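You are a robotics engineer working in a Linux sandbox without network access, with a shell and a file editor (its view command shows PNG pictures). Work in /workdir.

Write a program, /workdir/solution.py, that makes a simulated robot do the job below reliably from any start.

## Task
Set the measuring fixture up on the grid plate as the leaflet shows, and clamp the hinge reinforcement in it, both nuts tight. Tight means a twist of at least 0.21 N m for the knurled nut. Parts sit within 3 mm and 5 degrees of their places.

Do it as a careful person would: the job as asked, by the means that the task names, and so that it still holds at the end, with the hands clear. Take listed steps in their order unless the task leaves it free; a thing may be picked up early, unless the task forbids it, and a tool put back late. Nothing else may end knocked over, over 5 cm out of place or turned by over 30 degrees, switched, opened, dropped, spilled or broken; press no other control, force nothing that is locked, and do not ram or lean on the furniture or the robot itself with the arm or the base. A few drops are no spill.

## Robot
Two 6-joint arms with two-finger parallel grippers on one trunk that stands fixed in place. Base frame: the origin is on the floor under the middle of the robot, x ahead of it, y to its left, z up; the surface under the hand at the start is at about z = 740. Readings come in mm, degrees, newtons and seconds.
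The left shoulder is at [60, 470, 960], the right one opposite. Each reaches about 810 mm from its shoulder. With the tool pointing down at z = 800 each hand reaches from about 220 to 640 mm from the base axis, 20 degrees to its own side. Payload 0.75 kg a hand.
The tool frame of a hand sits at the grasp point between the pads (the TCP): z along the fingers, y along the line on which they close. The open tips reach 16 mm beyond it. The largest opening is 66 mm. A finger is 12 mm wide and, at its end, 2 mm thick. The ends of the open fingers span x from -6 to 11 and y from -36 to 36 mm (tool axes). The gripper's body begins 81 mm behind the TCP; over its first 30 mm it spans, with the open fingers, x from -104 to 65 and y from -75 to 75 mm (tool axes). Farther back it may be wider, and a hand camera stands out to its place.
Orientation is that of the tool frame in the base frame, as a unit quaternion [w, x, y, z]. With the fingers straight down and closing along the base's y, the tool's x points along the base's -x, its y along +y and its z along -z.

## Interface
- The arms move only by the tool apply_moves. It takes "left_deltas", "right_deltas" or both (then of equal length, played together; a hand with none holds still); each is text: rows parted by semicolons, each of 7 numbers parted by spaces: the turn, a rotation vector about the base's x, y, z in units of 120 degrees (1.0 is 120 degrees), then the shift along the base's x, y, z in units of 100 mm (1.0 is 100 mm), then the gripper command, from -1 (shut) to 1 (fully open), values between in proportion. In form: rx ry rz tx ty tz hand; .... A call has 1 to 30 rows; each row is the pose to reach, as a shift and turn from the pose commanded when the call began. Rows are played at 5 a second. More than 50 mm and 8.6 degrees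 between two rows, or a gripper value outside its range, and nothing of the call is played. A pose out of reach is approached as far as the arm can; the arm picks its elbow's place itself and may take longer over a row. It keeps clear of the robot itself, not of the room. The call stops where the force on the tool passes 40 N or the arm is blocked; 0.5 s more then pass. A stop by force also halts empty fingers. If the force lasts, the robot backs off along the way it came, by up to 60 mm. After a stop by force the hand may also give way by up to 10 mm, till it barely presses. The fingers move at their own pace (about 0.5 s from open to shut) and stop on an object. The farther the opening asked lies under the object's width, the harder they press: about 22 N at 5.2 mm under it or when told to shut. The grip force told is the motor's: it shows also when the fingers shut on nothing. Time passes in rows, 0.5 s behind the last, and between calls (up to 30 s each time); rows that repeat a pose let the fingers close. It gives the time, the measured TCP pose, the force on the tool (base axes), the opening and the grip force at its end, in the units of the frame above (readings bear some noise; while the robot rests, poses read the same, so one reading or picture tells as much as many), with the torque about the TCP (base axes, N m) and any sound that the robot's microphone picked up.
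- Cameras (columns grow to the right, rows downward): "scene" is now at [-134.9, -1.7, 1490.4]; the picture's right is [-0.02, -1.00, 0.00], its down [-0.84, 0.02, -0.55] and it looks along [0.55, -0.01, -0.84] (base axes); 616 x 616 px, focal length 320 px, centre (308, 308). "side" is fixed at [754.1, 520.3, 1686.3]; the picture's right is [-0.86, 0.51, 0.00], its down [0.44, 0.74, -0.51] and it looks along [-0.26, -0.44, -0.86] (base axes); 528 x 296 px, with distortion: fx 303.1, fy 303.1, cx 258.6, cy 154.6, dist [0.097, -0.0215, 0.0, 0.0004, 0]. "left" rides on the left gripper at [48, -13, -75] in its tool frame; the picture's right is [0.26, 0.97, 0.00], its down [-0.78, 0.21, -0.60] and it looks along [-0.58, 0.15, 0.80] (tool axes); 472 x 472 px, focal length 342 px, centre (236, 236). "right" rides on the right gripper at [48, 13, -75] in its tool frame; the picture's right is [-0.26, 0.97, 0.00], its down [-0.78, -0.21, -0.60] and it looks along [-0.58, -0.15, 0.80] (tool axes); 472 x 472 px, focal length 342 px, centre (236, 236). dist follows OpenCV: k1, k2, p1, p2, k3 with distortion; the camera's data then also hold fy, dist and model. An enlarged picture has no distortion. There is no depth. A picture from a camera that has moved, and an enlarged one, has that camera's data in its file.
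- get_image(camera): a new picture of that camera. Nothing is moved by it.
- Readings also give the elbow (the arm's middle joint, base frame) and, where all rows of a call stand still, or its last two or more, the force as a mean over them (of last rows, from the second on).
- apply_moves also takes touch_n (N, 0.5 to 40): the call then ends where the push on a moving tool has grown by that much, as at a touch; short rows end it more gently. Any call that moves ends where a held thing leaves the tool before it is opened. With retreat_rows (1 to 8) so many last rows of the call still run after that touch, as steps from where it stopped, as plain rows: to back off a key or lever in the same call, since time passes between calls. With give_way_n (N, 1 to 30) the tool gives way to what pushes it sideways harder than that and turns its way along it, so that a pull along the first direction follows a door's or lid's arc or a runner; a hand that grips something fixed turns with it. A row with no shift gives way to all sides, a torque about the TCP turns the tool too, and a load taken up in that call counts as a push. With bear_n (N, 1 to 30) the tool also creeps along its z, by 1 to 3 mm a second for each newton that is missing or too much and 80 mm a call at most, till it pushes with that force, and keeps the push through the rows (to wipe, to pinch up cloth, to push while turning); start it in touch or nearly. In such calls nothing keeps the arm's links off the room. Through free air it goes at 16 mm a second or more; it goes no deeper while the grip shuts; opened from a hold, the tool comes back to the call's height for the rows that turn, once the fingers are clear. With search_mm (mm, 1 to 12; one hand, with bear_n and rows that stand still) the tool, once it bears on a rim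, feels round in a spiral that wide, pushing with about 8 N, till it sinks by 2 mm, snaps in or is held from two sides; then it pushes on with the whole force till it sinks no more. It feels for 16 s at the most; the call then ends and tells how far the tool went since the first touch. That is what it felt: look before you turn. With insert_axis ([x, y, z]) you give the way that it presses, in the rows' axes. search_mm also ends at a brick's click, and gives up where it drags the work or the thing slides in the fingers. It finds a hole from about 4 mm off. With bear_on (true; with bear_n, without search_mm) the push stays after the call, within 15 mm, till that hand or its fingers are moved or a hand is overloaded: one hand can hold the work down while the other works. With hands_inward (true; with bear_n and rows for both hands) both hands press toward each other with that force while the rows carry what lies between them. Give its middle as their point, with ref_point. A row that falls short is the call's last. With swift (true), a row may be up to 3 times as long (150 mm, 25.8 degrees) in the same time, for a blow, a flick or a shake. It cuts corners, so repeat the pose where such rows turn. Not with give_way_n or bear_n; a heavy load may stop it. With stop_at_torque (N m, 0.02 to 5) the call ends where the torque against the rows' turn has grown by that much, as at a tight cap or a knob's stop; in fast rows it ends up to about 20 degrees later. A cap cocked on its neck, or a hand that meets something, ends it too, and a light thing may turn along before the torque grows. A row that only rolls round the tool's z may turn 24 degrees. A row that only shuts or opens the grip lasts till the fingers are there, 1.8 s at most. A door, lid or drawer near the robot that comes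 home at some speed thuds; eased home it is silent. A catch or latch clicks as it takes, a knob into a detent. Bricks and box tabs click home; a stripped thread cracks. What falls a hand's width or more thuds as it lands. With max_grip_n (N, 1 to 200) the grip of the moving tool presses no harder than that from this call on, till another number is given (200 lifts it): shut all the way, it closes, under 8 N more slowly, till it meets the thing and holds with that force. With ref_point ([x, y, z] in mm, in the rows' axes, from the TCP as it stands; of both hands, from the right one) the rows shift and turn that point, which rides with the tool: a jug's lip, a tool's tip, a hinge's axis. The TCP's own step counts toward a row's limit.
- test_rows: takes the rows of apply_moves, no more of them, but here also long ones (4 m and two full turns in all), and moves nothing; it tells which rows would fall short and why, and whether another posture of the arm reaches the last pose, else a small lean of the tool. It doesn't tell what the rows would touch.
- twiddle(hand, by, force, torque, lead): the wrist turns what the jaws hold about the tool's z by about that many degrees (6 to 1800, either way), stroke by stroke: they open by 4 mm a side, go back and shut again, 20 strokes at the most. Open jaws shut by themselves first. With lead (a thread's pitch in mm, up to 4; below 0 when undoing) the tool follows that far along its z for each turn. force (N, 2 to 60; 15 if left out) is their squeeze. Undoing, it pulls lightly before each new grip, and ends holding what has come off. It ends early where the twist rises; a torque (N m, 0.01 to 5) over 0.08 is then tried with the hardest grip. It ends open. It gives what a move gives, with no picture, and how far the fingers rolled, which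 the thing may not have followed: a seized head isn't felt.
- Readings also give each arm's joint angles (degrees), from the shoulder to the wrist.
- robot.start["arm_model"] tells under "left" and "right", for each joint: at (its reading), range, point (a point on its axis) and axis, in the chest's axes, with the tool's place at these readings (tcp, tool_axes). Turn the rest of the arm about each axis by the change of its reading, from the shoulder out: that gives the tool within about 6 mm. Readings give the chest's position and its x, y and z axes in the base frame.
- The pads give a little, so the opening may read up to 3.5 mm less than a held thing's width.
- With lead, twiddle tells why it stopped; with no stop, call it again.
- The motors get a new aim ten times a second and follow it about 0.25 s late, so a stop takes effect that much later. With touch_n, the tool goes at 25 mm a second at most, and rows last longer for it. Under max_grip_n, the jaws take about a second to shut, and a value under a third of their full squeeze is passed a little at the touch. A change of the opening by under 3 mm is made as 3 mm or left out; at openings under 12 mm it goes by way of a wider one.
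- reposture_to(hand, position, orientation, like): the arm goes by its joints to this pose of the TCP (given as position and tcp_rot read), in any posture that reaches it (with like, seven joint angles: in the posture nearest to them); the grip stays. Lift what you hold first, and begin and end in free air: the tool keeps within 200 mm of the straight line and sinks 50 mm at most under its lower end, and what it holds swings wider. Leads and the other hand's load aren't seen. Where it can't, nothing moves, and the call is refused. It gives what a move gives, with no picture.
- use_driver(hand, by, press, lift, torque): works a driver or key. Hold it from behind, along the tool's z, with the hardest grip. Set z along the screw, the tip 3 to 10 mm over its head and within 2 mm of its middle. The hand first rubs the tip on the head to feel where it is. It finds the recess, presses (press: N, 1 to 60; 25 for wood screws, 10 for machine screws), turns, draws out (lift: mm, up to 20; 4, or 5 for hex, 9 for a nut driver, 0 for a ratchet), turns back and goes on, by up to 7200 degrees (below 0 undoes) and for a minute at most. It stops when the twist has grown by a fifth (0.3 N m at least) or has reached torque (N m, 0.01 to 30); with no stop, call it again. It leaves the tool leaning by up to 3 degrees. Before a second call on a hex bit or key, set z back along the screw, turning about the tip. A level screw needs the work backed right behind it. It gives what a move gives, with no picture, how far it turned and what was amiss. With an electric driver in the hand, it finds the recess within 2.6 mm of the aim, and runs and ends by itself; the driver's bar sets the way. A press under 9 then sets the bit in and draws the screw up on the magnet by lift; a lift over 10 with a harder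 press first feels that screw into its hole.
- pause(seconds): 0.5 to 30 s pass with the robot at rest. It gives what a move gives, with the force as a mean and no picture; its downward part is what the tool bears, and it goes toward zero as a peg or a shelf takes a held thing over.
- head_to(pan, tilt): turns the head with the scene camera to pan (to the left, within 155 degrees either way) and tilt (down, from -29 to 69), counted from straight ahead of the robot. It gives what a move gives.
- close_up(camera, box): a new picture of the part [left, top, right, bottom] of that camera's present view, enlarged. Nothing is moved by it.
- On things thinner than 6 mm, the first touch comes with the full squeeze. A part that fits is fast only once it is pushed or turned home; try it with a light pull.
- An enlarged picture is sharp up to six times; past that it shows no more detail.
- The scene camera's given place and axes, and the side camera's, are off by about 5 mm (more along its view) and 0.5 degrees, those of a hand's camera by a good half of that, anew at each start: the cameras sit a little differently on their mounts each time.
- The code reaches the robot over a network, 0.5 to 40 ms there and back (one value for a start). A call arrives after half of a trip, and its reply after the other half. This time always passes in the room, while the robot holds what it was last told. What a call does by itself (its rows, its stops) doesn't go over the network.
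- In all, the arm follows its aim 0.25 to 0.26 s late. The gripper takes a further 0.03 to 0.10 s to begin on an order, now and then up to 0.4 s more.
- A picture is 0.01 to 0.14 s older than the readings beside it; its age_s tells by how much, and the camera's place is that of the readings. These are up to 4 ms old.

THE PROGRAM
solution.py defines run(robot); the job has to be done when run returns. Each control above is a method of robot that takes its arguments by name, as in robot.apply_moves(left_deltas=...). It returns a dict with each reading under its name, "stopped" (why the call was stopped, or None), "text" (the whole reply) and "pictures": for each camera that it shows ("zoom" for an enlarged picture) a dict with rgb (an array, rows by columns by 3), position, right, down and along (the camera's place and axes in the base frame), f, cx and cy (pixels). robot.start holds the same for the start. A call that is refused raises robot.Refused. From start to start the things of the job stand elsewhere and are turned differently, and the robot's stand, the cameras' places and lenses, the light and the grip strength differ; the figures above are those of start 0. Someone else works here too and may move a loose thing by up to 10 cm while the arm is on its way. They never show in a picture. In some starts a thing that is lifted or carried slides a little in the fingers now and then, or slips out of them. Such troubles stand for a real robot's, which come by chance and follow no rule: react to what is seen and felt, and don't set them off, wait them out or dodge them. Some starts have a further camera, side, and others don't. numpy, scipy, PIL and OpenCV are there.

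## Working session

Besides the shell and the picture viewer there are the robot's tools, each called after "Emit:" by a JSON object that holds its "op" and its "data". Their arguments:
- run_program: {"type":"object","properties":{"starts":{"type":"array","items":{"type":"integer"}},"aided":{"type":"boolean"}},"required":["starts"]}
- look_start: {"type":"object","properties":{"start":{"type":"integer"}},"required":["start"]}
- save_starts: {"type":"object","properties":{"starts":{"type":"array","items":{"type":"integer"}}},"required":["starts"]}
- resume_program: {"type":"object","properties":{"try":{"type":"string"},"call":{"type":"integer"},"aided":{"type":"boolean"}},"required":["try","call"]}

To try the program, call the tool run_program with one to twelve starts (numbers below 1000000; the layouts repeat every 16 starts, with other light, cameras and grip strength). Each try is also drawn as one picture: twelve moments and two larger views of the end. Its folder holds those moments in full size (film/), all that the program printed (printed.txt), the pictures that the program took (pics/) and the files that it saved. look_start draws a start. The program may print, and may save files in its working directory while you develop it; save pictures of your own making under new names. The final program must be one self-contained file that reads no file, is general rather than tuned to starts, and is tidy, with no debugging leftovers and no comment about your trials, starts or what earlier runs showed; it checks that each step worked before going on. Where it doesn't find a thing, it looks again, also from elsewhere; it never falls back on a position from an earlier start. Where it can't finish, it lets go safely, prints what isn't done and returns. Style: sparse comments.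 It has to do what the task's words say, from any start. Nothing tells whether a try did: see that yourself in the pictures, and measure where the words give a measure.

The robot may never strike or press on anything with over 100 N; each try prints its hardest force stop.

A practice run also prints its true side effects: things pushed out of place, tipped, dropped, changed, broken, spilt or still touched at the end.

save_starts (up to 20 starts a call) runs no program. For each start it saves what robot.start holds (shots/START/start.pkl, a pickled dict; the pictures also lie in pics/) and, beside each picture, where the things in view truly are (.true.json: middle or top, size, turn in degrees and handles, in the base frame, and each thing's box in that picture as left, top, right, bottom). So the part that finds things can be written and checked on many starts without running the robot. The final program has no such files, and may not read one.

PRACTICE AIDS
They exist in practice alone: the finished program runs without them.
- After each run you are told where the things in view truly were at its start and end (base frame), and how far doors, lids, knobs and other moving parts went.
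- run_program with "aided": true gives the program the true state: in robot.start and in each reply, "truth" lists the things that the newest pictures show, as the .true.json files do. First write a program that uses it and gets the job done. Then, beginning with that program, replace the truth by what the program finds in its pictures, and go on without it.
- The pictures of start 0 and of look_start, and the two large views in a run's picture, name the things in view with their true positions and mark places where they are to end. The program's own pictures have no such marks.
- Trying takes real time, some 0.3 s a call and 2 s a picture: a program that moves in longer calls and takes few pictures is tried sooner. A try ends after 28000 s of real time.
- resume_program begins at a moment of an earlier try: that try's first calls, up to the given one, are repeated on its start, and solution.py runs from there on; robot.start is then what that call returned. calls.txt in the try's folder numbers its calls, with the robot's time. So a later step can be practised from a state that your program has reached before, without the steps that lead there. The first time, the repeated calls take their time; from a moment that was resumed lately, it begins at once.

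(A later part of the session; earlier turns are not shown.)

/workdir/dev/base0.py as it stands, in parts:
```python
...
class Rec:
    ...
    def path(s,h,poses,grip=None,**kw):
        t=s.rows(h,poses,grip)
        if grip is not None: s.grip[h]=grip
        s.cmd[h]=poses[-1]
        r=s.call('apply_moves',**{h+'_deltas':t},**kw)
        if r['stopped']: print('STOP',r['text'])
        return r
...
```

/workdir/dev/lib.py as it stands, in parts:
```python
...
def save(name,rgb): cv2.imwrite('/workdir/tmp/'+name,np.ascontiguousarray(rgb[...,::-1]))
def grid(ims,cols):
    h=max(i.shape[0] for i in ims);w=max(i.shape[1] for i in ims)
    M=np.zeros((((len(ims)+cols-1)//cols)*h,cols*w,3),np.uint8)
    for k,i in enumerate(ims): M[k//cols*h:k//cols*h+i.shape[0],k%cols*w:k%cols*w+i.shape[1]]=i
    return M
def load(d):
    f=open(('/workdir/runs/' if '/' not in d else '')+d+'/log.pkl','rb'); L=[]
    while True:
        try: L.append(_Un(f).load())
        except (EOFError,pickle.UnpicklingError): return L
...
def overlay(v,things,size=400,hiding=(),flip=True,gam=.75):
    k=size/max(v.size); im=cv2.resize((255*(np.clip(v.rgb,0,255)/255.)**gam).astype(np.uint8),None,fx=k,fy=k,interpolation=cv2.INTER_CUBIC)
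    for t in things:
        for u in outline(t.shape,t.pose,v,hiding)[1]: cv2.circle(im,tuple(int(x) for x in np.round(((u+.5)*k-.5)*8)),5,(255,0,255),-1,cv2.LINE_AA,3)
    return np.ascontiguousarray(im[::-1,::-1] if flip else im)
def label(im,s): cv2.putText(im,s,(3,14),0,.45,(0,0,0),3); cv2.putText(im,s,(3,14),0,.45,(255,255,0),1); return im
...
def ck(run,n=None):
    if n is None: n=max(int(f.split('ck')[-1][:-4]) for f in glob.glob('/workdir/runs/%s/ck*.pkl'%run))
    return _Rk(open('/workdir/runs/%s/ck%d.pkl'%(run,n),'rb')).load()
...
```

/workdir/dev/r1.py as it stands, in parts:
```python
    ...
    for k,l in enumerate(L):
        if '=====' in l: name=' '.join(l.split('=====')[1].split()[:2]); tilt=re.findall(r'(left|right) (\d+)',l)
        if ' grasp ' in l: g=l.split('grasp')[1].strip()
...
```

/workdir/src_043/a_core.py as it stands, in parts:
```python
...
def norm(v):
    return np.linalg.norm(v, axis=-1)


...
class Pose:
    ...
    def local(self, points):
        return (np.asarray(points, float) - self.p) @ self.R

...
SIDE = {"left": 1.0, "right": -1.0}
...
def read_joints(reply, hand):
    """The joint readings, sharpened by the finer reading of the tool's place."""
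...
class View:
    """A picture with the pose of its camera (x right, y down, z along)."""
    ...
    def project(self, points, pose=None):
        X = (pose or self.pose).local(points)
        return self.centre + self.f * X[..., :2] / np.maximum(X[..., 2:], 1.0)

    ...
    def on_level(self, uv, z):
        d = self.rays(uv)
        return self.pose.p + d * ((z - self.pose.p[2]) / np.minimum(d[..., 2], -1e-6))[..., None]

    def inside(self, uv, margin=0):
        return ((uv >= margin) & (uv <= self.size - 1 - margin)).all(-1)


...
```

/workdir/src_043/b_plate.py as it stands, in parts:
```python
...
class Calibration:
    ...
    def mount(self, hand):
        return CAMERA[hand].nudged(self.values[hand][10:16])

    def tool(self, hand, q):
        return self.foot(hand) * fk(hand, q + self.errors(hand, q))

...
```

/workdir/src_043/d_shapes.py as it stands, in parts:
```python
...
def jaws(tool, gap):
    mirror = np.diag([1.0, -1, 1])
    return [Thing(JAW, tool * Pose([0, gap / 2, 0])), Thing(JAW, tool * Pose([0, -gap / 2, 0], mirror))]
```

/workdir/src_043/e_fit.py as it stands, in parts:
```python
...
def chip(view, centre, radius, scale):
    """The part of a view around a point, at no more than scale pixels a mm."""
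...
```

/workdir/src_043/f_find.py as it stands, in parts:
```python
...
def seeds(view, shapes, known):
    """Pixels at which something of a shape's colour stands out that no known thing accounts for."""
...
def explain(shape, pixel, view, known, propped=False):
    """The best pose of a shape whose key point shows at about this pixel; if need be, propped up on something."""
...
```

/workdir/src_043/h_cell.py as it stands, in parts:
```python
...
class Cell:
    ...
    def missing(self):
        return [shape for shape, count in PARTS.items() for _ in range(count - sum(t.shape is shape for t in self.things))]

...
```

```bash
cd /workdir && for d in runs/03[0-9]_*; do echo "$(basename $d): $(grep -E '^(PLAN|OFF|SEED)' $d/solution.py | tr '\n' ' ' | cut -c1-150)"; tail -4 $d/printed.txt | cut -c1-170; done; sed -n '/^def handles/,/^def bearing/p' src/g_plan.py
```

```text
030_start29: 
left joints allow a turn about the tool's z of: [120.0, -220.0]
chest position: [-0.1, -0.0, 960.2]
chest axes: [[1.0, 0.0, 0.0], [0.0, 1.0, 0.0], [0.0, 0.0, 1.0]]
head pan, tilt: [-0.1, 49.9]
031_start29: 
14.5 440.3 17.1 9.8 [497.9, 143.8, 805.9] None
14.5 441.0 17.1 10.1 [498.0, 143.7, 806.0] None
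18 442.7 18.0 0.1 [498.7, 144.7, 806.1] None
22 443.4 22.0 0.1 [498.4, 144.3, 806.3] None
032_start29: 
(14.5, 14.5, 18, 18) 440.8 18.0 0.1 [498.1, 143.0, 806.2] None
(22,) 441.7 22.0 0.0 [499.1, 143.6, 806.2] None
033_start29: 
(14.5, 14.5) 439.9 17.1 9.8 [497.9, 143.8, 805.9] None
(30, 30) 441.5 30.1 0.1 [497.7, 143.3, 806.3] None
034_start29: 
LOST after 13 18.3
(14.5, 14.5, 18, 18, 22, 30, 30) loops 14 drops [-0.4 -0.1  0. ] real 102
035_start29: 
(14.5, 14.5, 18, 18, 22, 30, 30) loops 61 drops [-0.5  0.1  0.5] real 503 [  0.55   7.5  -17.15]
036_start29: 
    ~~~~~~~~~^^^^^^^^^^^^^^^^^
  File "solution.py", line 599, in glide
    raise Trouble("the %s hand was stopped" % self.hand)
<run_path>.Trouble: the left hand was stopped
037_start29: 
LOST ((14.5, 14.5, 30), 9, array([-1. , -0.5,  2.9]), array([-1.4, -2.1,  0. ]))
038_start29: 
LOST ((30,), 0, array([-0.1,  0.4,  5.1]), array([1.9, 1.1, 0. ])) [-0.3]
039_start21: 
  File "solution.py", line 2715, in checkpoint
    n=_REC[0].n; _Ck(open('ck%d.pkl'%n,'wb')).dump(obj); trace('ck',n)
                 ~~~~~~~~~~~~~~~~~~~~~~~~~~~~~~~~~^^^^^
AttributeError: Can't get local object 'run.<locals>.<lambda>'
039_start5: 
  File "solution.py", line 2715, in checkpoint
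    n=_REC[0].n; _Ck(open('ck%d.pkl'%n,'wb')).dump(obj); trace('ck',n)
                 ~~~~~~~~~~~~~~~~~~~~~~~~~~~~~~~~~^^^^^
AttributeError: Can't get local object 'run.<locals>.<lambda>'
def handles(shape):
    """Where the jaws can close: their turn about z, the width, the middle plane's touching points, anchors, cost."""
    def barrel(width, low, high, cost=0.0):
        anchors = [high - 2, high - 5, low + 2] if high - low < 12 else [high - 5, high - 13, (low + high) / 2 - 3, low + 6]
        return 0, width, box((0,), (0,), np.arange(low + 0.5, high)), box((0,), (0,), anchors), cost

    if shape is FINGER:
        return [(0, 22, box(np.arange(-45.5, 0), (0,), np.arange(0.5, 10)), box((-38, -24, -10), (0,), (6.5, 9)), 0)]
    if shape is HINGE:
        return [(90, 24, box((0,), np.arange(-12.5, 25), np.arange(2.5, 17)), box((0,), (-5, 4, 15), (10, 14)), 0),
                (0, 44, box(np.arange(-8.5, 9), (6,), np.arange(2.5, 17)), box((-4, 0, 4), (6,), (10, 14)), 0.3)]
    if shape is SPHERE:
        return [barrel(18, 14, 31), (0, 25, box((-3, 3), (0,), (56, 62)), box((0,), (0,), (59,)), 0.3)]
    return [barrel(*{GOLD: (22, 14, 43), BLUE: (22, 14, 63), PAD: (18, 10, 19.5), PIN: (18, 10, 20), NUT: (28, 4, 15.5),
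                     BLACK_SPACER: (20, 1, 41), WHITE_SPACER: (20, 1, 61)}[shape])]


def bearing_span(points):
```

```bash
cd /workdir/dev && ls ../runs/043_start53/pics | grep png | awk -F_ '$1>330' | tr '\n' ' ' | cut -c1-900; echo; cat ../runs/043_start53/pics/$(ls ../runs/043_start53/pics | grep zoom.json | tail -1) | head -c 700; ls ../runs/043_start53/film; grep -n "def pic\|pics" *.py | head
```

```text
332_zoom.png 333_zoom.png 334_zoom.png 336_zoom.png 339_zoom.png 347_zoom.png 349_zoom.png 357_zoom.png 361_zoom.png 366_zoom.png 369_zoom.png 372_zoom.png 375_zoom.png 376_zoom.png 377_zoom.png 378_zoom.png 379_zoom.png 380_zoom.png 381_zoom.png 382_zoom.png 383_zoom.png 384_zoom.png 385_zoom.png 387_right.png 389_right.png 392_left.png 396_right.png 399_left.png 402_right.png 405_left.png 406_zoom.png 408_zoom.png 410_left.png 413_right.png 415_right.png 418_left.png 421_right.png 425_left.png 427_left.png 429_left.png 431_zoom.png 432_zoom.png 433_zoom.png 434_zoom.png 435_zoom.png 436_zoom.png 437_zoom.png 438_zoom.png 439_zoom.png 440_zoom.png 441_zoom.png 443_right.png 445_right.png 448_left.png 452_right.png 455_left.png 458_right.png 461_left.png 462_zoom.png 463_zoom.png 466_left.png 469_right.png 471_right.png 474_left.png 477_right.png 480_left.png 482_left.png 485_left.png 48

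{"position": [454.6, 402.8, 1005.6], "right": [0.9826, 0.1844, 0.0229], "down": [0.1443, -0.8347, 0.5315], "along": [0.1171, -0.5189, -0.8468], "f": 2048.7, "cx": -24.0, "cy": -943.4, "age_s": 0.082}00_0s.png
01_36s.png
02_60s.png
03_97s.png
04_146s.png
05_183s.png
06_267s.png
07_344s.png
08_478s.png
09_663s.png
10_738s.png
11_849s.png
p2.py:2:def pickcost(rig,part,things,stop):
x11.py:3:    def pic():
```

```bash
cd /workdir/dev && cat >> lib.py <<'EOF'
def all_views(run,lo=0,hi=99999):
    """(call, camera, view) of the pictures that the program took, with calibrated poses"""
    import json
    cell=ck(run).cell; fs=[f for f in sorted(glob.glob('/workdir/runs/%s/pics/*.png'%run),key=lambda f:int(os.path.basename(f).split('_')[0])) if not os.path.basename(f).startswith('000')]
    out=[]; last=None; k=0
    for l in load(run):
        if l[0]=='view': continue
        if 'left_position' in l[2]: last=l[2]
        if l[0] in('get_image','close_up'):
            f=fs[k]; k+=1; cam=l[1]['camera']
            if lo<=l[3]<=hi:
                j=json.load(open(f[:-3]+'json')); j['rgb']=cv2.imread(f)[...,::-1].copy(); v=View(j)
                if cam in SIDE: v.tool=cell.rig.calibration.tool(cam,read_joints(last,cam)); v.gap=last[cam+'_finger_gap']; v.pose=v.tool*cell.rig.calibration.mount(cam)
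                else: v.pose=cell.rig.lenses[cam].pose
                v.grey,v.table=cell.colours[cam]; v.shade,v.glare=(0.45,0.85) if cam in SIDE else (0.,0.)
                out.append((l[3],cam,v))
    assert k==len(fs),(k,len(fs))
    return out
def crop(v,p,r=35,size=200,things=()):
    c=chip(v,np.array(p,float),r/1.25,99); return overlay(c,things,size,flip=v.pose.R[2,1]>0)
EOF
cat > w3.py <<'EOF'
from lib import *
run,lo,hi=sys.argv[1],int(sys.argv[2]),int(sys.argv[3]); p=np.array(eval(sys.argv[4]),float)
ims=[label(crop(v,p,45,250),'%d %s'%(n,cam)) for n,cam,v in all_views(run,lo,hi) if v.inside(v.project(p)) and v.pose.local(p)[2]>0]
save('a.png',grid(ims,min(6,len(ims))))
EOF
python3 w3.py 043_start53 332 387 "614,-54,768"
```

```text
(no output)
```

View /workdir/tmp/a.png

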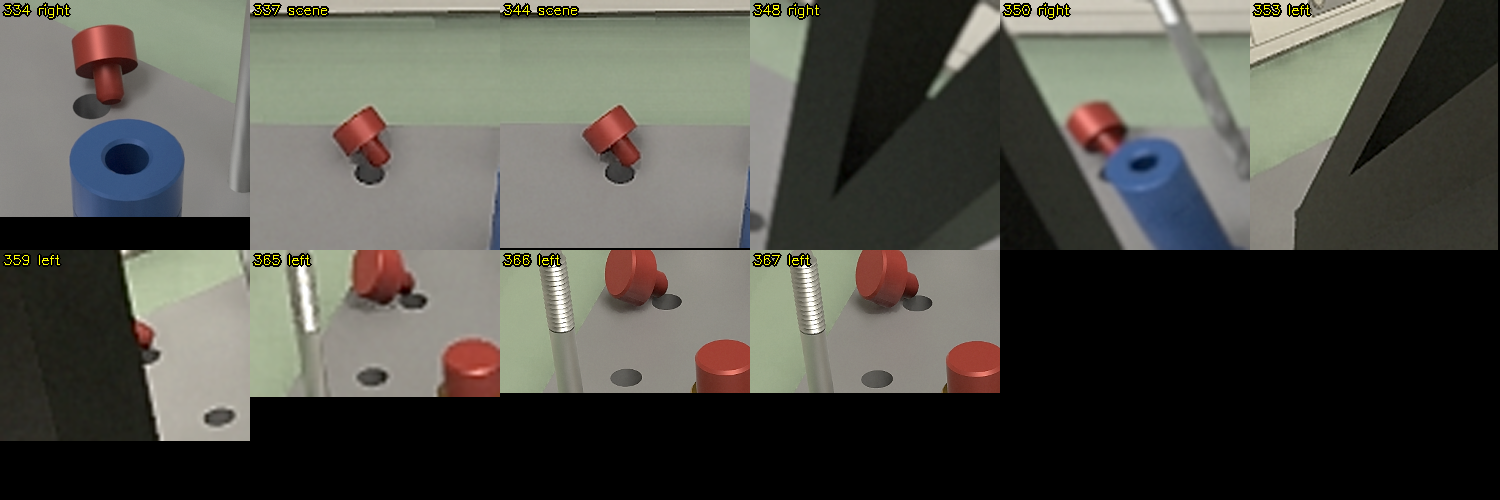

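```bash
cd /workdir/dev && cat > w4.py <<'EOF'
from lib import *
run,lo,hi,ckn=sys.argv[1],int(sys.argv[2]),int(sys.argv[3]),int(sys.argv[4]); p=np.array(eval(sys.argv[5]),float); shape=eval(sys.argv[6])
cell=ck(run,ckn).cell; known=[t for t in cell.things if not(t.shape is shape and norm(t.middle-p)<12)]
print([s.name for s in cell.missing()])
for n,cam,v in all_views(run,lo,hi):
    if not v.inside(v.project(p)): continue
    kn=known+(jaws(v.tool,v.gap) if cam in SIDE else [])
    S=list(seeds(v,{shape},kn)); print(n,cam,'seeds',[(v.on_level(px,p[2]).round(),round(float(b),2)) for _,px,b in S])
    for pr in (False,True):
        t=explain(shape,v.project(p),v,kn,pr); print('   explain',pr,t.middle,round(t.pose.lean),round(t.score,2))
EOF
grep " ck " ../runs/043_start53/trace.txt | tail -6 | tr '\n' ' '; python3 w4.py 043_start53 332 346 387 "614,-54,768" PAD
```

```text
297 384s ck 297 387 511s ck 387 440 595s ck 440 493 678s ck 493 546 762s ck 546 599 846s ck 599 ['rest pad']
334 right seeds [(array([606., -49., 768.]), 0.44)]
   explain False [607.63 -49.81 767.02] 58 0.82
   explain True [627.57 -33.99 748.38] 56 0.79
337 scene seeds [(array([608., -49., 768.]), 0.43)]
   explain False [626.91 -51.82 747.78] 60 0.91
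   explain True [626.55 -51.67 748.28] 54 0.83
344 scene seeds [(array([607., -49., 768.]), 0.52)]
   explain False [626.9  -51.95 747.8 ] 61 0.92
   explain True [626.54 -51.76 748.31] 54 0.85
```

```bash
cd /workdir && cat src/g_plan.py | sed -n '1,/^def handles/p' | head -150
```

```text
# ---------------------------------------------------------------- keeping clear

HOVER = 60.0
JAW_PLAY = 12.0
SWEEP = {hand: Shape("sweep", [Solid(np.vstack([solid.corners, solid.corners - UP * HOVER])) for solid in palm.solids[:4]],
                     step=4.0) for hand, palm in PALM.items()}


def hand_bodies(hand, tool, gap, palms=PALM):
    return jaws(tool, gap) + [Thing(palms[hand], tool)]


class Obstacles:
    def __init__(self, things):
        self.bulky = [thing for thing in things if thing.shape.step >= 3] + [Thing(BODY, Pose())]
        self.points = np.vstack([thing.pose(thing.shape.skin) for thing in things if thing.shape.step < 3] + [UP])

    def clearance(self, bodies, least=25.0, table=True):
        """The least gap between the bodies and these things, if it is under least."""
        for body in bodies:
            skin = body.pose(body.shape.skin)
            low, high = skin.min(0) - least, skin.max(0) + least
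            near = self.points[((self.points > low) & (self.points < high)).all(1)]
            gaps = [body.distance(near).min()] if len(near) else []
            gaps += [thing.distance(skin).min() for thing in self.bulky
                     if thing.distance(body.middle) < body.shape.size + least]
            least = min([least] + gaps + [skin[:, 2].min() - TABLE] * table)
            if least < 0:
                break
        return least


def route(arm, goal, things, load, pace):
    """Joint angles that take the hand, and what it holds, clear of the things to the goal."""
    hand, calibration, obstacles = arm.hand, arm.rig.calibration, Obstacles(things)
    if goal is None:
        raise Trouble("the %s hand cannot reach" % hand)

    def room(q):
        tool = calibration.tool(hand, q)
        bodies = hand_bodies(hand, tool, arm.gap) + ([Thing(load.shape, tool * load.pose)] if load else [])
        return tool.p, obstacles.clearance(bodies)

    ends, checked = [room(arm.q), room(goal)], {}

    def line(a, b, step):
        stops = [a, *arm.by_turns(a, b), b]
        return [q for start, end in zip(stops, stops[1:]) for q in joint_line(hand, start, end, step)]

    def clear(a, b, wanted):
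        key = (a.tobytes(), b.tobytes(), wanted)
        if key not in checked:
            checked[key] = all(gap >= min(wanted, *(own - 1.5 + wanted / 130 * norm(at - end) for end, own in ends))
                               for at, gap in map(room, line(a, b, 14)))
        return checked[key]

    def detours(q):
        tool = calibration.tool(hand, q)
        back = unit((SHOULDER[hand] - tool.p) * [1, 1, 0])
        vias = [(rise + pull, arm.joints(tool.shifted(UP * rise + back * pull), SPARE))
                for rise, pull in ((30, 4), (60, 10), (100, 20), (60, 60), (150, 40), (110, 130), (220, 100), (170, 220))]
        return [(0, q)] + [via for via in vias if via[1] is not None]

    pairs = sorted(itertools.product(detours(arm.q), detours(goal)), key=lambda pair: pair[0][0] + pair[1][0])
    for wanted, ((_, first), (_, second)) in itertools.product((20, 12, 6), pairs):
        legs = [(a, b) for a, b in ((arm.q, first), (second, goal), (first, second)) if a is not b]
        if all(clear(a, b, wanted) for a, b in legs):
            stops = [arm.q, first, second, goal]
            return [q for a, b in zip(stops, stops[1:]) if a is not b for q in line(a, b, pace) + [b]]
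    raise Trouble("no clear way for the %s hand" % hand)


# ---------------------------------------------------------------- ways to hold a part

TIP = np.array([2.5, 0, 16])
PAD_FACE = Solid(np.vstack([box((-2, 7), (-1, 1), (15,)), box((-9, 13), (-1, 1), (-12,))]))
EXTREMES = np.vstack([box((-2, 7), (-13, 13), (16,)), box((-112,), (-24, 24), (-92,)), box((-23, 23), (-75, 75), (-72,)),
                      box((56,), (-12, 12), (-69,)), box((65,), (-12, 12), (-82,))])


@dataclass(eq=False)
class Hold:
    tool: Pose
    width: float
    cost: float


def handles(shape):
```

```bash
cd /workdir && sed -n '/^def bearing_span/,$p' src/g_plan.py
```

```text
def bearing_span(points):
    """Over what length the pads bear on these points, given in the tool's frame."""
    touching = points[PAD_FACE.distance(points * [1, 0, 1]) < 0]
    return 3.5 * norm(touching.std(0)) if len(touching) > 2 else 0


@functools.cache
def holds_of(shape):
    """Holds in the part's frame; those of a turned part are tried at all spins about its axis."""
    turned, holds = isinstance(shape, Turned), []
    tilts, flips = (range(-180, 180, 5), (0,)) if turned else (range(-60, 61, 5), (0, 180))
    for yaw, width, face, anchors, cost in handles(shape):
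        depths = (3, 8, 11, 13.5) if shape in (PAD, PIN, NUT) else (3, 9, 13)
        for flip, tilt, anchor, depth in itertools.product(flips, tilts, anchors, depths):
            R = tool_axes(yaw + flip, tilt)
            tool = Pose(anchor - R @ [2.5, 0, depth], R)
            if abs(tilt) <= 60 and anchor[2] == anchors[:, 2].max() and np.ptp(face[:, 2]) > 7:
                tool = tool.raised(max(0, face[:, 2].min() + 2 - tool(EXTREMES[:4])[:, 2].min()))
            span = bearing_span(tool.local(face))
            skin = shape.skin[abs(tool.local(shape.skin)[:, 1]) > width / 2 + 0.3]
            bodies = [(jaw, skin) for jaw in jaws(tool, width) + jaws(tool, width + JAW_PLAY) if len(skin)]
            bodies += [(Thing(palm, tool), shape.skin) for palm in PALM.values()]
            if span >= 4.5 and all(body.distance(points).min() > 1.5 for body, points in bodies):
                lever = norm(np.cross(anchor - shape.middle, UP)) / 30
                holds.append(Hold(tool, width, cost + (6 / span) ** 2 + (depth / 25) ** 2 + lever ** 2))
    return holds


def spins_of(shape):
    return np.array([rz(spin) for spin in (range(0, 360, 10) if isinstance(shape, Turned) else (0,))])


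# ---------------------------------------------------------------- planning a part's way

BLOCKED = 9.0


@dataclass(eq=False)
class Stop:
    """Where a part is taken, or let go to sink by drop; it comes free of it when raised by depth.

    A part that lies askew by some degrees is turned into this pose by the closing jaws.
    With shove, the part is not let go here but moved on by that much, to push another one."""
    pose: Pose
    depth: float = 0.0
    toll: float = 0.0
    drop: float = 0.0
    seats: tuple = ()
    skew: float = 0.0
    shove: np.ndarray = None
    shoved: Thing = None

    @property
    def seat(self):
        return self.pose.raised(-self.drop)

    def opening(self, width):
        return min(OPEN, width + JAW_PLAY + 0.5 * abs(self.skew))


@dataclass(eq=False)
class Leg:
    hand: str
    hold: Hold
    pick: Pose
    place: Pose
    start: Stop
    stop: Stop


@dataclass(eq=False)
class Way:
    """The legs of a part, the room that they need, and the loose parts that stand in it."""
    cost: float
    part: Thing
    legs: list = ()
    room: list = ()
    blockers: list = ()


def split_loose(things):
    return [thing for thing in things if not thing.loose], [thing for thing in things if thing.loose]


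class Planner:
    """Finds the cheapest chain of picks and placings, checking clearances only where they matter."""

    def __init__(self, rig, part, things, holds=None):
        self.rig, self.part, self.shape = rig, part, part.shape
        self.things = [thing for thing in things if thing is not part]
        self.holds, self.spins = holds or holds_of(part.shape), spins_of(part.shape)
        self.R = self.spins @ np.array([hold.tool.R for hold in self.holds])[:, None]
        self.p = np.einsum("sij,hj->hsi", self.spins, [hold.tool.p for hold in self.holds])
        self.hold_costs = np.array([hold.cost for hold in self.holds])
        self.costs, self.least, self.confirmed, self.surroundings = {}, {}, set(), {}

    def rate(self, stop):
        """Lower bounds on the cost of each hand, hold and spin at a stop."""
        if stop not in self.costs:
            down = -self.R[..., 2] @ stop.pose.R[2]
            sideways = abs(self.R[..., 1] @ stop.pose.R[2])
            able = (down > 0.45) & (sideways < 0.45)
            R, p = stop.pose.R @ self.R[able], stop.pose(self.p[able])
            floor = stop.pose(self.shape.corners)[:, 2].min() + (stop.depth if self.shape in PEGS else 0)
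            heights = R[:, 2] @ EXTREMES.T + p[:, 2:]
            height = heights[:, :4].min(1) - floor
            fixed = 2.2 * (1 - down[able]) + 8 * sideways[able] ** 2 + (np.maximum(3.5 - height, 0) / 2.5) ** 2
            fixed[(height < 1.3) | (heights[:, 4:].min(1) < TABLE + 2)] = np.inf
            self.costs[stop] = np.full((2, *able.shape), np.inf, np.float32)
            for k, hand in enumerate(SIDE):
                self.costs[stop][k][able] = fixed + strain(ik(hand, p, R)) + self.rig.arms[hand].misgivings(p, R)
            self.least[stop] = self.costs[stop].min(2)
        return self.least[stop]

    def approach(self, stop, hand, tool, width):
        """The cost of the tight spots at this pose, the pose from which the open hand best comes in, and its bodies."""
        arm, best = self.rig.arms[hand], (np.inf, None, [])
        tools = [tool.shifted(stop.shove * t) for t in (0, 0.33, 0.67, 1)] if stop.shoved else [tool]
        if any(arm.joints(pose, SPARE) is None for pose in tools + [tool.raised(stop.depth + 16)]):
            return best
        if stop not in self.surroundings:
            near = [thing for thing in self.things if thing.distance(stop.pose.p) < 330]
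            seats = [thing for thing in near if thing in stop.seats or thing.shape is PLATE]
            fixed, loose = split_loose([thing for thing in near if thing not in seats])
            self.surroundings[stop] = Obstacles(seats + [self.part] * bool(stop.skew)), Obstacles(fixed), Obstacles(loose)
        seats, fixed, loose = self.surroundings[stop]
        for cost, palms, hover in ((0.7, PALM, tool.raised(0.8 * HOVER)), (0, SWEEP, tool * Pose(-UP * HOVER))):
            bodies = [body for pose in tools for body in hand_bodies(hand, pose, stop.opening(width), palms)]
            gap = fixed.clearance(bodies, 8, table=False)
            if gap < 2 or seats.clearance(bodies[:2], 2) < 1 or seats.clearance(bodies[2:], 4) < 3:
                break
            spare = loose.clearance(bodies, 9, table=False)
            cost += (8 - gap) ** 2 / 12 + (BLOCKED if spare < 3 else (9 - spare) ** 2 / 10)
            if cost < best[0] and arm.joints(hover, SPARE) is not None:
                best = cost, hover, bodies
        return best

    def tool(self, stop, k, h):
        spin = self.costs[stop][k, h].argmin()
        return stop.pose * Pose(self.p[h, spin], self.R[h, spin]), spin

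    def confirm(self, stop, k, h):
        """Checks the best spin of a hold; True if that was done before."""
        tool, spin = self.tool(stop, k, h)
        if (stop, k, h, spin) in self.confirmed:
            return True
        self.confirmed.add((stop, k, h, spin))
        self.costs[stop][k, h, spin] += self.approach(stop, list(SIDE)[k], tool, self.holds[h].width)[0]
        self.least[stop][k, h] = self.costs[stop][k, h].min()
        return False

    def best_at(self, stops, limit=np.inf, hand=None):
        """The cheapest way to hold the part at one of the stops: its cost, and a leg that ends there."""
        barred = np.array([[0 if hand in (None, own) else np.inf] for own in SIDE])
        costs = np.array([self.rate(stop) + stop.toll + self.hold_costs + barred for stop in stops])
        while costs.size and costs.min() < limit:
            s, k, h = np.unravel_index(costs.argmin(), costs.shape)
            if self.confirm(stops[s], k, h):
                return costs[s, k, h], Leg(list(SIDE)[k], self.holds[h], None, self.tool(stops[s], k, h)[0], None, stops[s])
            costs[s, k, h] = self.least[stops[s]][k, h] + stops[s].toll + self.hold_costs[h]
        return np.inf, None

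    def cheapest(self, stops, table, first, last):
        """The best chain by the bounds as they stand: its cost and its (from, hand and hold, to).

        The stops before first are starts, those from last on are goals."""
        tolls, own = np.array([stop.toll for stop in stops]), np.tile(self.hold_costs, 2)
        sources, arrive, best, steps = np.arange(first), tolls, (np.inf, 0, 0), []
        while len(sources) and len(steps) < 4:
            leaving = table[sources] + arrive[sources, None]
            totals = table + (leaving.min(0) + own)
            steps.append((totals.argmin(1), sources[leaving.argmin(0)]))
            arrive = totals.min(1) + tolls
            best = min(best, (arrive[last:].min(), len(steps), last + arrive[last:].argmin()))
            sources = first + np.flatnonzero(arrive[first:last] < best[0])
        chain, at = [], best[2]
        for chosen, sources in steps[:best[1]][::-1]:
            chain.insert(0, (sources[chosen[at]], chosen[at], at))
            at = chain[0][0]
        return best[0], chain

    def search(self, starts, stations, goals, limit=np.inf):
        """The best way that costs less than the limit."""
        stops = starts + stations + goals
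        table = np.array([self.rate(stop).ravel() for stop in stops])
        for _ in range(900 if goals else 0):
            cost, chain = self.cheapest(stops, table, len(starts), len(starts + stations))
            if not cost < limit:
                break
            ends = [(s, *divmod(column, len(self.holds))) for a, column, b in chain for s in (a, b)]
            if all([self.confirm(stops[s], k, h) for s, k, h in ends]):
                tools = [self.tool(stops[s], k, h)[0] for s, k, h in ends]
                return self.way(cost, [Leg(list(SIDE)[k], self.holds[h], *tools[2 * n:2 * n + 2], stops[a], stops[b])
                                       for n, ((a, k, h), (b, _, _)) in enumerate(zip(ends[::2], ends[1::2]))])
            for s, k, h in ends:
                for near in np.argsort(self.least[stops[s]][k] + self.hold_costs)[:5].tolist() + [h] * 8:
                    if np.isfinite(self.least[stops[s]][k, near]):
                        self.confirm(stops[s], k, near)
                table[s] = self.least[stops[s]].ravel()
        return Way(np.inf, self.part)

    def way(self, cost, legs):
        room = [body for leg in legs for stop, tool in ((leg.start, leg.pick), (leg.stop, leg.place))
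                for body in self.approach(stop, leg.hand, tool, leg.hold.width)[2]]
        room += [Thing(self.shape, stop.pose.raised(rise)) for leg in legs for rise in (0, 20)
                 for stop in [leg.stop] + [leg.start] * bool(leg.start.skew)]
        room = [Thing(body.shape, body.pose, placed=True) for body in room]
        blockers = [thing for thing in self.things if thing.loose and Obstacles([thing]).clearance(room, 4, table=False) < 3]
        return Way(cost, self.part, legs, room, blockers)


def with_room(shape, stops, things, least):
    """The stops at which the part keeps clear of what is fixed; a loose part in its way costs a toll."""
    fixed, loose = map(Obstacles, split_loose(things))
    kept = []
    for stop in stops:
        bodies = [Thing(shape, stop.pose.raised(rise)) for rise in (stop.depth + 10 * bool(stop.depth), 30)]
        if fixed.clearance(bodies, least + 1, table=False) > least:
            spare = loose.clearance(bodies + [Thing(shape, stop.pose)], 12, table=False)
            stop.toll += BLOCKED if spare < 3 else (12 - spare) ** 2 / 20
            kept.append(stop)
    return kept


def starts_of(part, things):
    """The part as it lies, end for end if that looks the same, and as the jaws could turn it."""
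    shape, poses = part.shape, [part.pose]
    if shape in REVERSIBLE and isinstance(shape, Turned):
        poses.append(part.pose * Pose(UP * shape.height, rx(180)))
    stops = [Stop(pose, part.depth, seats=tuple(thing for thing in things if part.depth and thing.placed
                                                and thing.distance(part.pose.p) < 12)) for pose in poses]
    if part.depth or (isinstance(shape, Turned) and not 45 < part.pose.lean < 135):
        return stops
    pivot = part.pose(handles(shape)[0][2].mean(0))
    skewed = [Stop(pose.turned(rz(skew), pivot), toll=1.5 + (skew / 16) ** 2, skew=skew)
              for pose in poses for skew in (-30, -22, -12, 12, 22, 30)]
    return stops + with_room(shape, skewed, [thing for thing in things if thing is not part], 3)


def free_spots(shape, things, count):
    """Well spread places on the table with room for a part and a hand around it, and how good each is."""
    spots = box(np.arange(280, 650, 25), np.arange(-550, 551, 25), (TABLE,))
    room = np.min([thing.distance(spots + UP * z) for thing in things for z in (10, 35)], axis=0) - shape.size
    room = np.minimum(room, spots[:, 0] - 235 - shape.size)
    reach = np.array([norm(spots[:, :2] - shoulder[:2]) for shoulder in SHOULDER.values()])
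    merit = np.minimum(room, 55) - 0.3 * np.maximum(reach.max(0) - 560, 0).clip(0, 100) - 0.3 * abs(reach.min(0) - 480)
    chosen = []
    for k in np.argsort(-merit):
        if room[k] > 12 and all(norm(spots[k] - spots[other]) > 70 for other in chosen):
            chosen.append(k)
    return [(spots[k], ((55 - min(room[k], 55)) / 30) ** 2) for k in chosen[:count]]


def table_stops(shape, things, count=4):
    """Places on the table where a part may be put down."""
    if shape is HINGE:
        spots = [(spot, 0) for spot in box(np.arange(290, 600, 40), np.arange(-480, 481, 40), (TABLE,))
                 if min(thing.distance(spot + 10 * UP) for thing in things if not thing.loose) > 45]
        ways = [(rz(yaw), 4.0) for yaw in range(0, 360, 20)]
    elif shape is FINGER:
        spots, ways = free_spots(shape, things, count), [(rz(yaw), 4.0) for yaw in range(0, 360, 15)]
    else:
        spots = free_spots(shape, things, count)
        ways = [(np.eye(3), 6.0 if shape in PEGS else 4.0)] + [(rz(yaw) @ lying(shape), 8.0) for yaw in range(0, 360, 30)]
    return with_room(shape, [Stop(resting(shape, R, spot, TABLE), toll=toll + cramped)
                             for spot, cramped in spots for R, toll in ways], things, 8)


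def hole_stops(shape, things, plate):
    """The plate's holes that the fixture does not need."""
    needed = np.vstack([*RINGS.values(), GRID[3, [1, 4]]])
    return with_room(shape, [Stop(plate * Pose(hole - UP * PEGS[shape]), PEGS[shape], 4.0)
                             for hole in HOLES if shape in PEGS and norm(needed - hole).min() > 1], things, 8)


def plan(rig, part, things, goals):
    """The best way for a part to one of the goals, if need be by way of places where it is taken anew."""
    planner, others = Planner(rig, part, things), [thing for thing in things if thing is not part]
    starts = starts_of(part, things)
    if planner.best_at(starts)[1] is None:
        return Way(np.inf, part)
    direct = planner.search(starts, [], goals)
    if direct.cost < 7.5:
        return direct
    stations = table_stops(part.shape, others) + hole_stops(part.shape, others, rig.calibration.plate)
    return min(direct, planner.search(starts, stations, goals, direct.cost), key=lambda way: way.cost)


def shoves(rig, part, things):
    """For each way that takes a part to where a hand can take it: its cost and its first stretch."""
    obstacles, found = Obstacles([thing for thing in things if thing is not part]), []
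    planner, least = Planner(rig, part, things, holds_of(part.shape)[::2]), min(6, obstacles.clearance([part], table=False) - 1)
    for way in circle(1, count=24)[1:]:
        options = [(np.inf, 0)]
        for distance in range(20, 190, 20):
            moved = part.pose.shifted(way * distance)
            if obstacles.clearance([Thing(part.shape, moved)], 7, table=False) < least or moved.p[0] > 850:
                break
            if distance / 60 < min(options)[0]:
                options.append((planner.best_at([Stop(moved)], 8)[0] * 1.5 + distance / 60, distance))
        cost, distance = min(options)
        found += [(cost, way * min(distance, 60))] * bool(np.isfinite(cost))
    return found


def plan_nudge(rig, part, things, shifts):
    """The best way to push a part that no hand can take with the shut fingertips."""
    skin = part.pose(part.shape.skin)
    level, options = skin[:, 2].min(), []
    low = skin[skin[:, 2] < level + 16] - part.middle
    R = np.array([tool_axes(azimuth, tilt) for azimuth in range(0, 360, 15) for tilt in (0, 15, 30, 40, 50)])
    tips = R @ TIP - UP * (3.5 + 4.5 * abs(R[:, 2, :1]))
    for (cost, by), share, run_up, hand in itertools.product(shifts, (0, -0.45, 0.45, -0.8, 0.8), (9, 15), SIDE):
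        way = unit(by)
        side = np.cross(UP, way)
        aside = share * abs(low @ side).max()
        touched = low[abs(low @ side - aside) < 4]
        if len(touched):
            start = np.r_[(part.middle + aside * side + way * ((touched @ way).min() - run_up))[:2], level]
            p, shove = start - tips, by + way * (run_up - 3)
            costs = cost + 3 * share ** 2 + run_up / 30 + 1 + R[:, 2, 2] + rig.arms[hand].misgivings(p, R)
            costs += np.maximum(strain(ik(hand, p, R)), strain(ik(hand, p + shove, R)))
            options += [(costs[k], hand, Pose(p[k], R[k]), shove) for k in np.argsort(costs)[:12] if np.isfinite(costs[k])]
    obstacles, own = Obstacles([thing for thing in things if thing is not part]), Obstacles([part])
    for cost, hand, tool, shove in sorted(options, key=lambda option: option[0]):
        down, along = [tool.raised(rise) for rise in (0, 20, 45)], [tool.shifted(shove * t) for t in (0.33, 0.67, 1)]
        poses = down + along + [along[-1].raised(45)]
        if (all(obstacles.clearance(hand_bodies(hand, pose, 0), 2) >= 2 for pose in poses)
                and all(own.clearance(hand_bodies(hand, pose, 0), 2) >= 2 for pose in down)
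                and all(rig.arms[hand].joints(pose, SPARE) is not None for pose in poses)):
            return Way(cost, part, [Leg(hand, None, tool, tool, None, Stop(part.pose, shove=shove, shoved=part))])
    return Way(np.inf, part)


def plan_shove(rig, part, things):
    """The best way to push a part that no hand can take; beyond the fingertips' reach, with a tall part held by its top."""
    points, shifts = part.pose(part.shape.skin), shoves(rig, part, things)
    best = plan_nudge(rig, part, things, shifts)
    centre = part.pose(key_point(part.shape)) * [1, 1, 0] + UP * (TABLE + 4)
    for pusher in things:
        if pusher.loose and pusher is not part and pusher.shape in (WHITE_SPACER, BLUE, SPHERE):
            goals = []
            for (cost, by), aside in itertools.product(shifts, (0, -6, 6)):
                way, side = unit(by), np.cross(UP, unit(by))
                behind = points[abs((points - centre) @ side - aside) < 11]
                start = centre + aside * side + way * (((behind - centre) @ way).min() - 17)
                goals.append(Stop(Pose(start), toll=cost + 5 + abs(aside) / 3, shove=by + 7 * way, shoved=part))
            goals = with_room(pusher.shape, goals, [thing for thing in things if thing not in (part, pusher)], 4)
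            found = Planner(rig, pusher, things).search(starts_of(pusher, things), [], goals, best.cost)
            best = found if found.legs and not found.blockers else best
    return best
```

```bash
cd /workdir && for d in runs/02[789]_* runs/04[13]_*; do grep -E "left the hand|not seen in the hand|slid in the hand|keeps turning" -B400 -A12 $d/trace.txt | awk -v r=$(basename $d) '/=====/{n=$4" "$5} /left the hand|not seen in the hand|slid in/{printf "\n%s %s %s:%s", r,$1,n,$NF; w=1} w&&/found|searched/{ $2=""; printf " |%s", substr($0,1,70); w=0}'; done | sed 's/_start/_/' | cut -c1-150; echo
```

```text
(no output)
```

```bash
cd /workdir && cat runs/02[789]_*/trace.txt runs/04[13]_*/trace.txt | grep TROUBLE | cut -d' ' -f4- | sed -E 's/(gold|blue) column|rest pad|locating pin|(black|white) spacer|clamp finger|knurled nut|reference sphere|hinge reinforcement/X/; s/left|right/H/' | cut -c1-50 | sort | uniq -c | sort -rn; grep -l "left the hand\|not seen in the hand" runs/0[2-4]*/trace.txt; grep -h "STOP" runs/02[789]_*/trace.txt runs/04[13]_*/trace.txt | cut -d' ' -f4- | sed -E 's/[0-9.]+//g' | cut -c1-70 | sort | uniq -c | sort -rn | head
```

```text
    100 the X is not where it was
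     93 no way was found to take the X
     57 the nut is not seen on its stud
     46 no X was found
     12 the H hand was stopped
     11 the X lies otherwise than thought
     10 again the H arm was stopped on its way
      9 again the H hand was stopped
      6 the H arm was stopped on its way
      4 the X was missed
      4 no clear way for the H hand
      2 the X sticks
      2 the H hand cannot reach
      1 the nut was missed
      1 the X does not go in
    153 stopped in row  (left hand): the torque grew by the amount asked; the 
    123 stopped in row  (right hand): the torque grew by the amount asked; the
     80 stopped in row  (right hand): the force on the tool passed its limit a
     18 stopped in row  (left hand): the force on the tool passed its limit at
      4 stopped in row  (left hand): the held thing left the tool; the command
      1 stopped in row  (right hand): the held thing left the tool; the comman
```

```bash
cd /workdir && for d in runs/02[789]_* runs/04[13]_*; do awk -v r=$(basename $d) '/=====/{n=$4" "$5} /left the tool/{printf "\n%s %s %s", r,$1,n; w=4} w&&/found|searched|inspect|=====/{ $2=""; printf " |%s", substr($0,1,64); w--}' $d/trace.txt; done | sed 's/_start/_/' | cut -c1-260; echo
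```

```text
027_8 544 hinge reinforcement |548  inspect hinge reinforcement [-0.03 3.6 9.8] -0.01 0.02 |560  found 1 0 ((hinge reinforcement [323 42.6 755] 0)) |593  ===== hinge reinforcement 2.10 ((left 25)) 0.00 |645  found 1 0 ((clamp finger [329 -23.9 745] 0))
028_20 1578 reference sphere |1582  inspect reference sphere [-3.0 3.5 5.2] -0.30 0.09 |1594  found 0 0 () |1601  searched reference sphere [275 95.5 751] 0.40 0.73 |1607  searched reference sphere [522 260 751] 0.31 0.26
028_23 190 blue column |194  inspect blue column [-4.2 -0.9 5.1] -0.63 0.09 |206  found 1 0 ((blue column [582 73.0 751] 90)) |208  inspect blue column [0.1 -0.4 0.09] 4.69 0.90 |208  TROUBLE no way was found to take the blue column
029_19 366 locating pin |371  inspect locating pin [-2.4 -1.7 0.05] 0.96 0.09 |383  found 1 0 ((locating pin [700 181 756] 0)) |383  ===== locating pin 5.00 ((left 45)) 0.00 |412  ===== locating pin 9.89 ((left 40) (right 20)) 0.00
041_42 182 blue column |187  inspect blue column [-3.8 -4.1 5.3] 0.49 0.10 |199  found 1 0 ((blue column [677 195 751] 90)) |199  ===== blue column 15.88 ((left 30) (right 60)) 0.00 |228  ===== blue column 3.54 ((right 60)) 0.00
```

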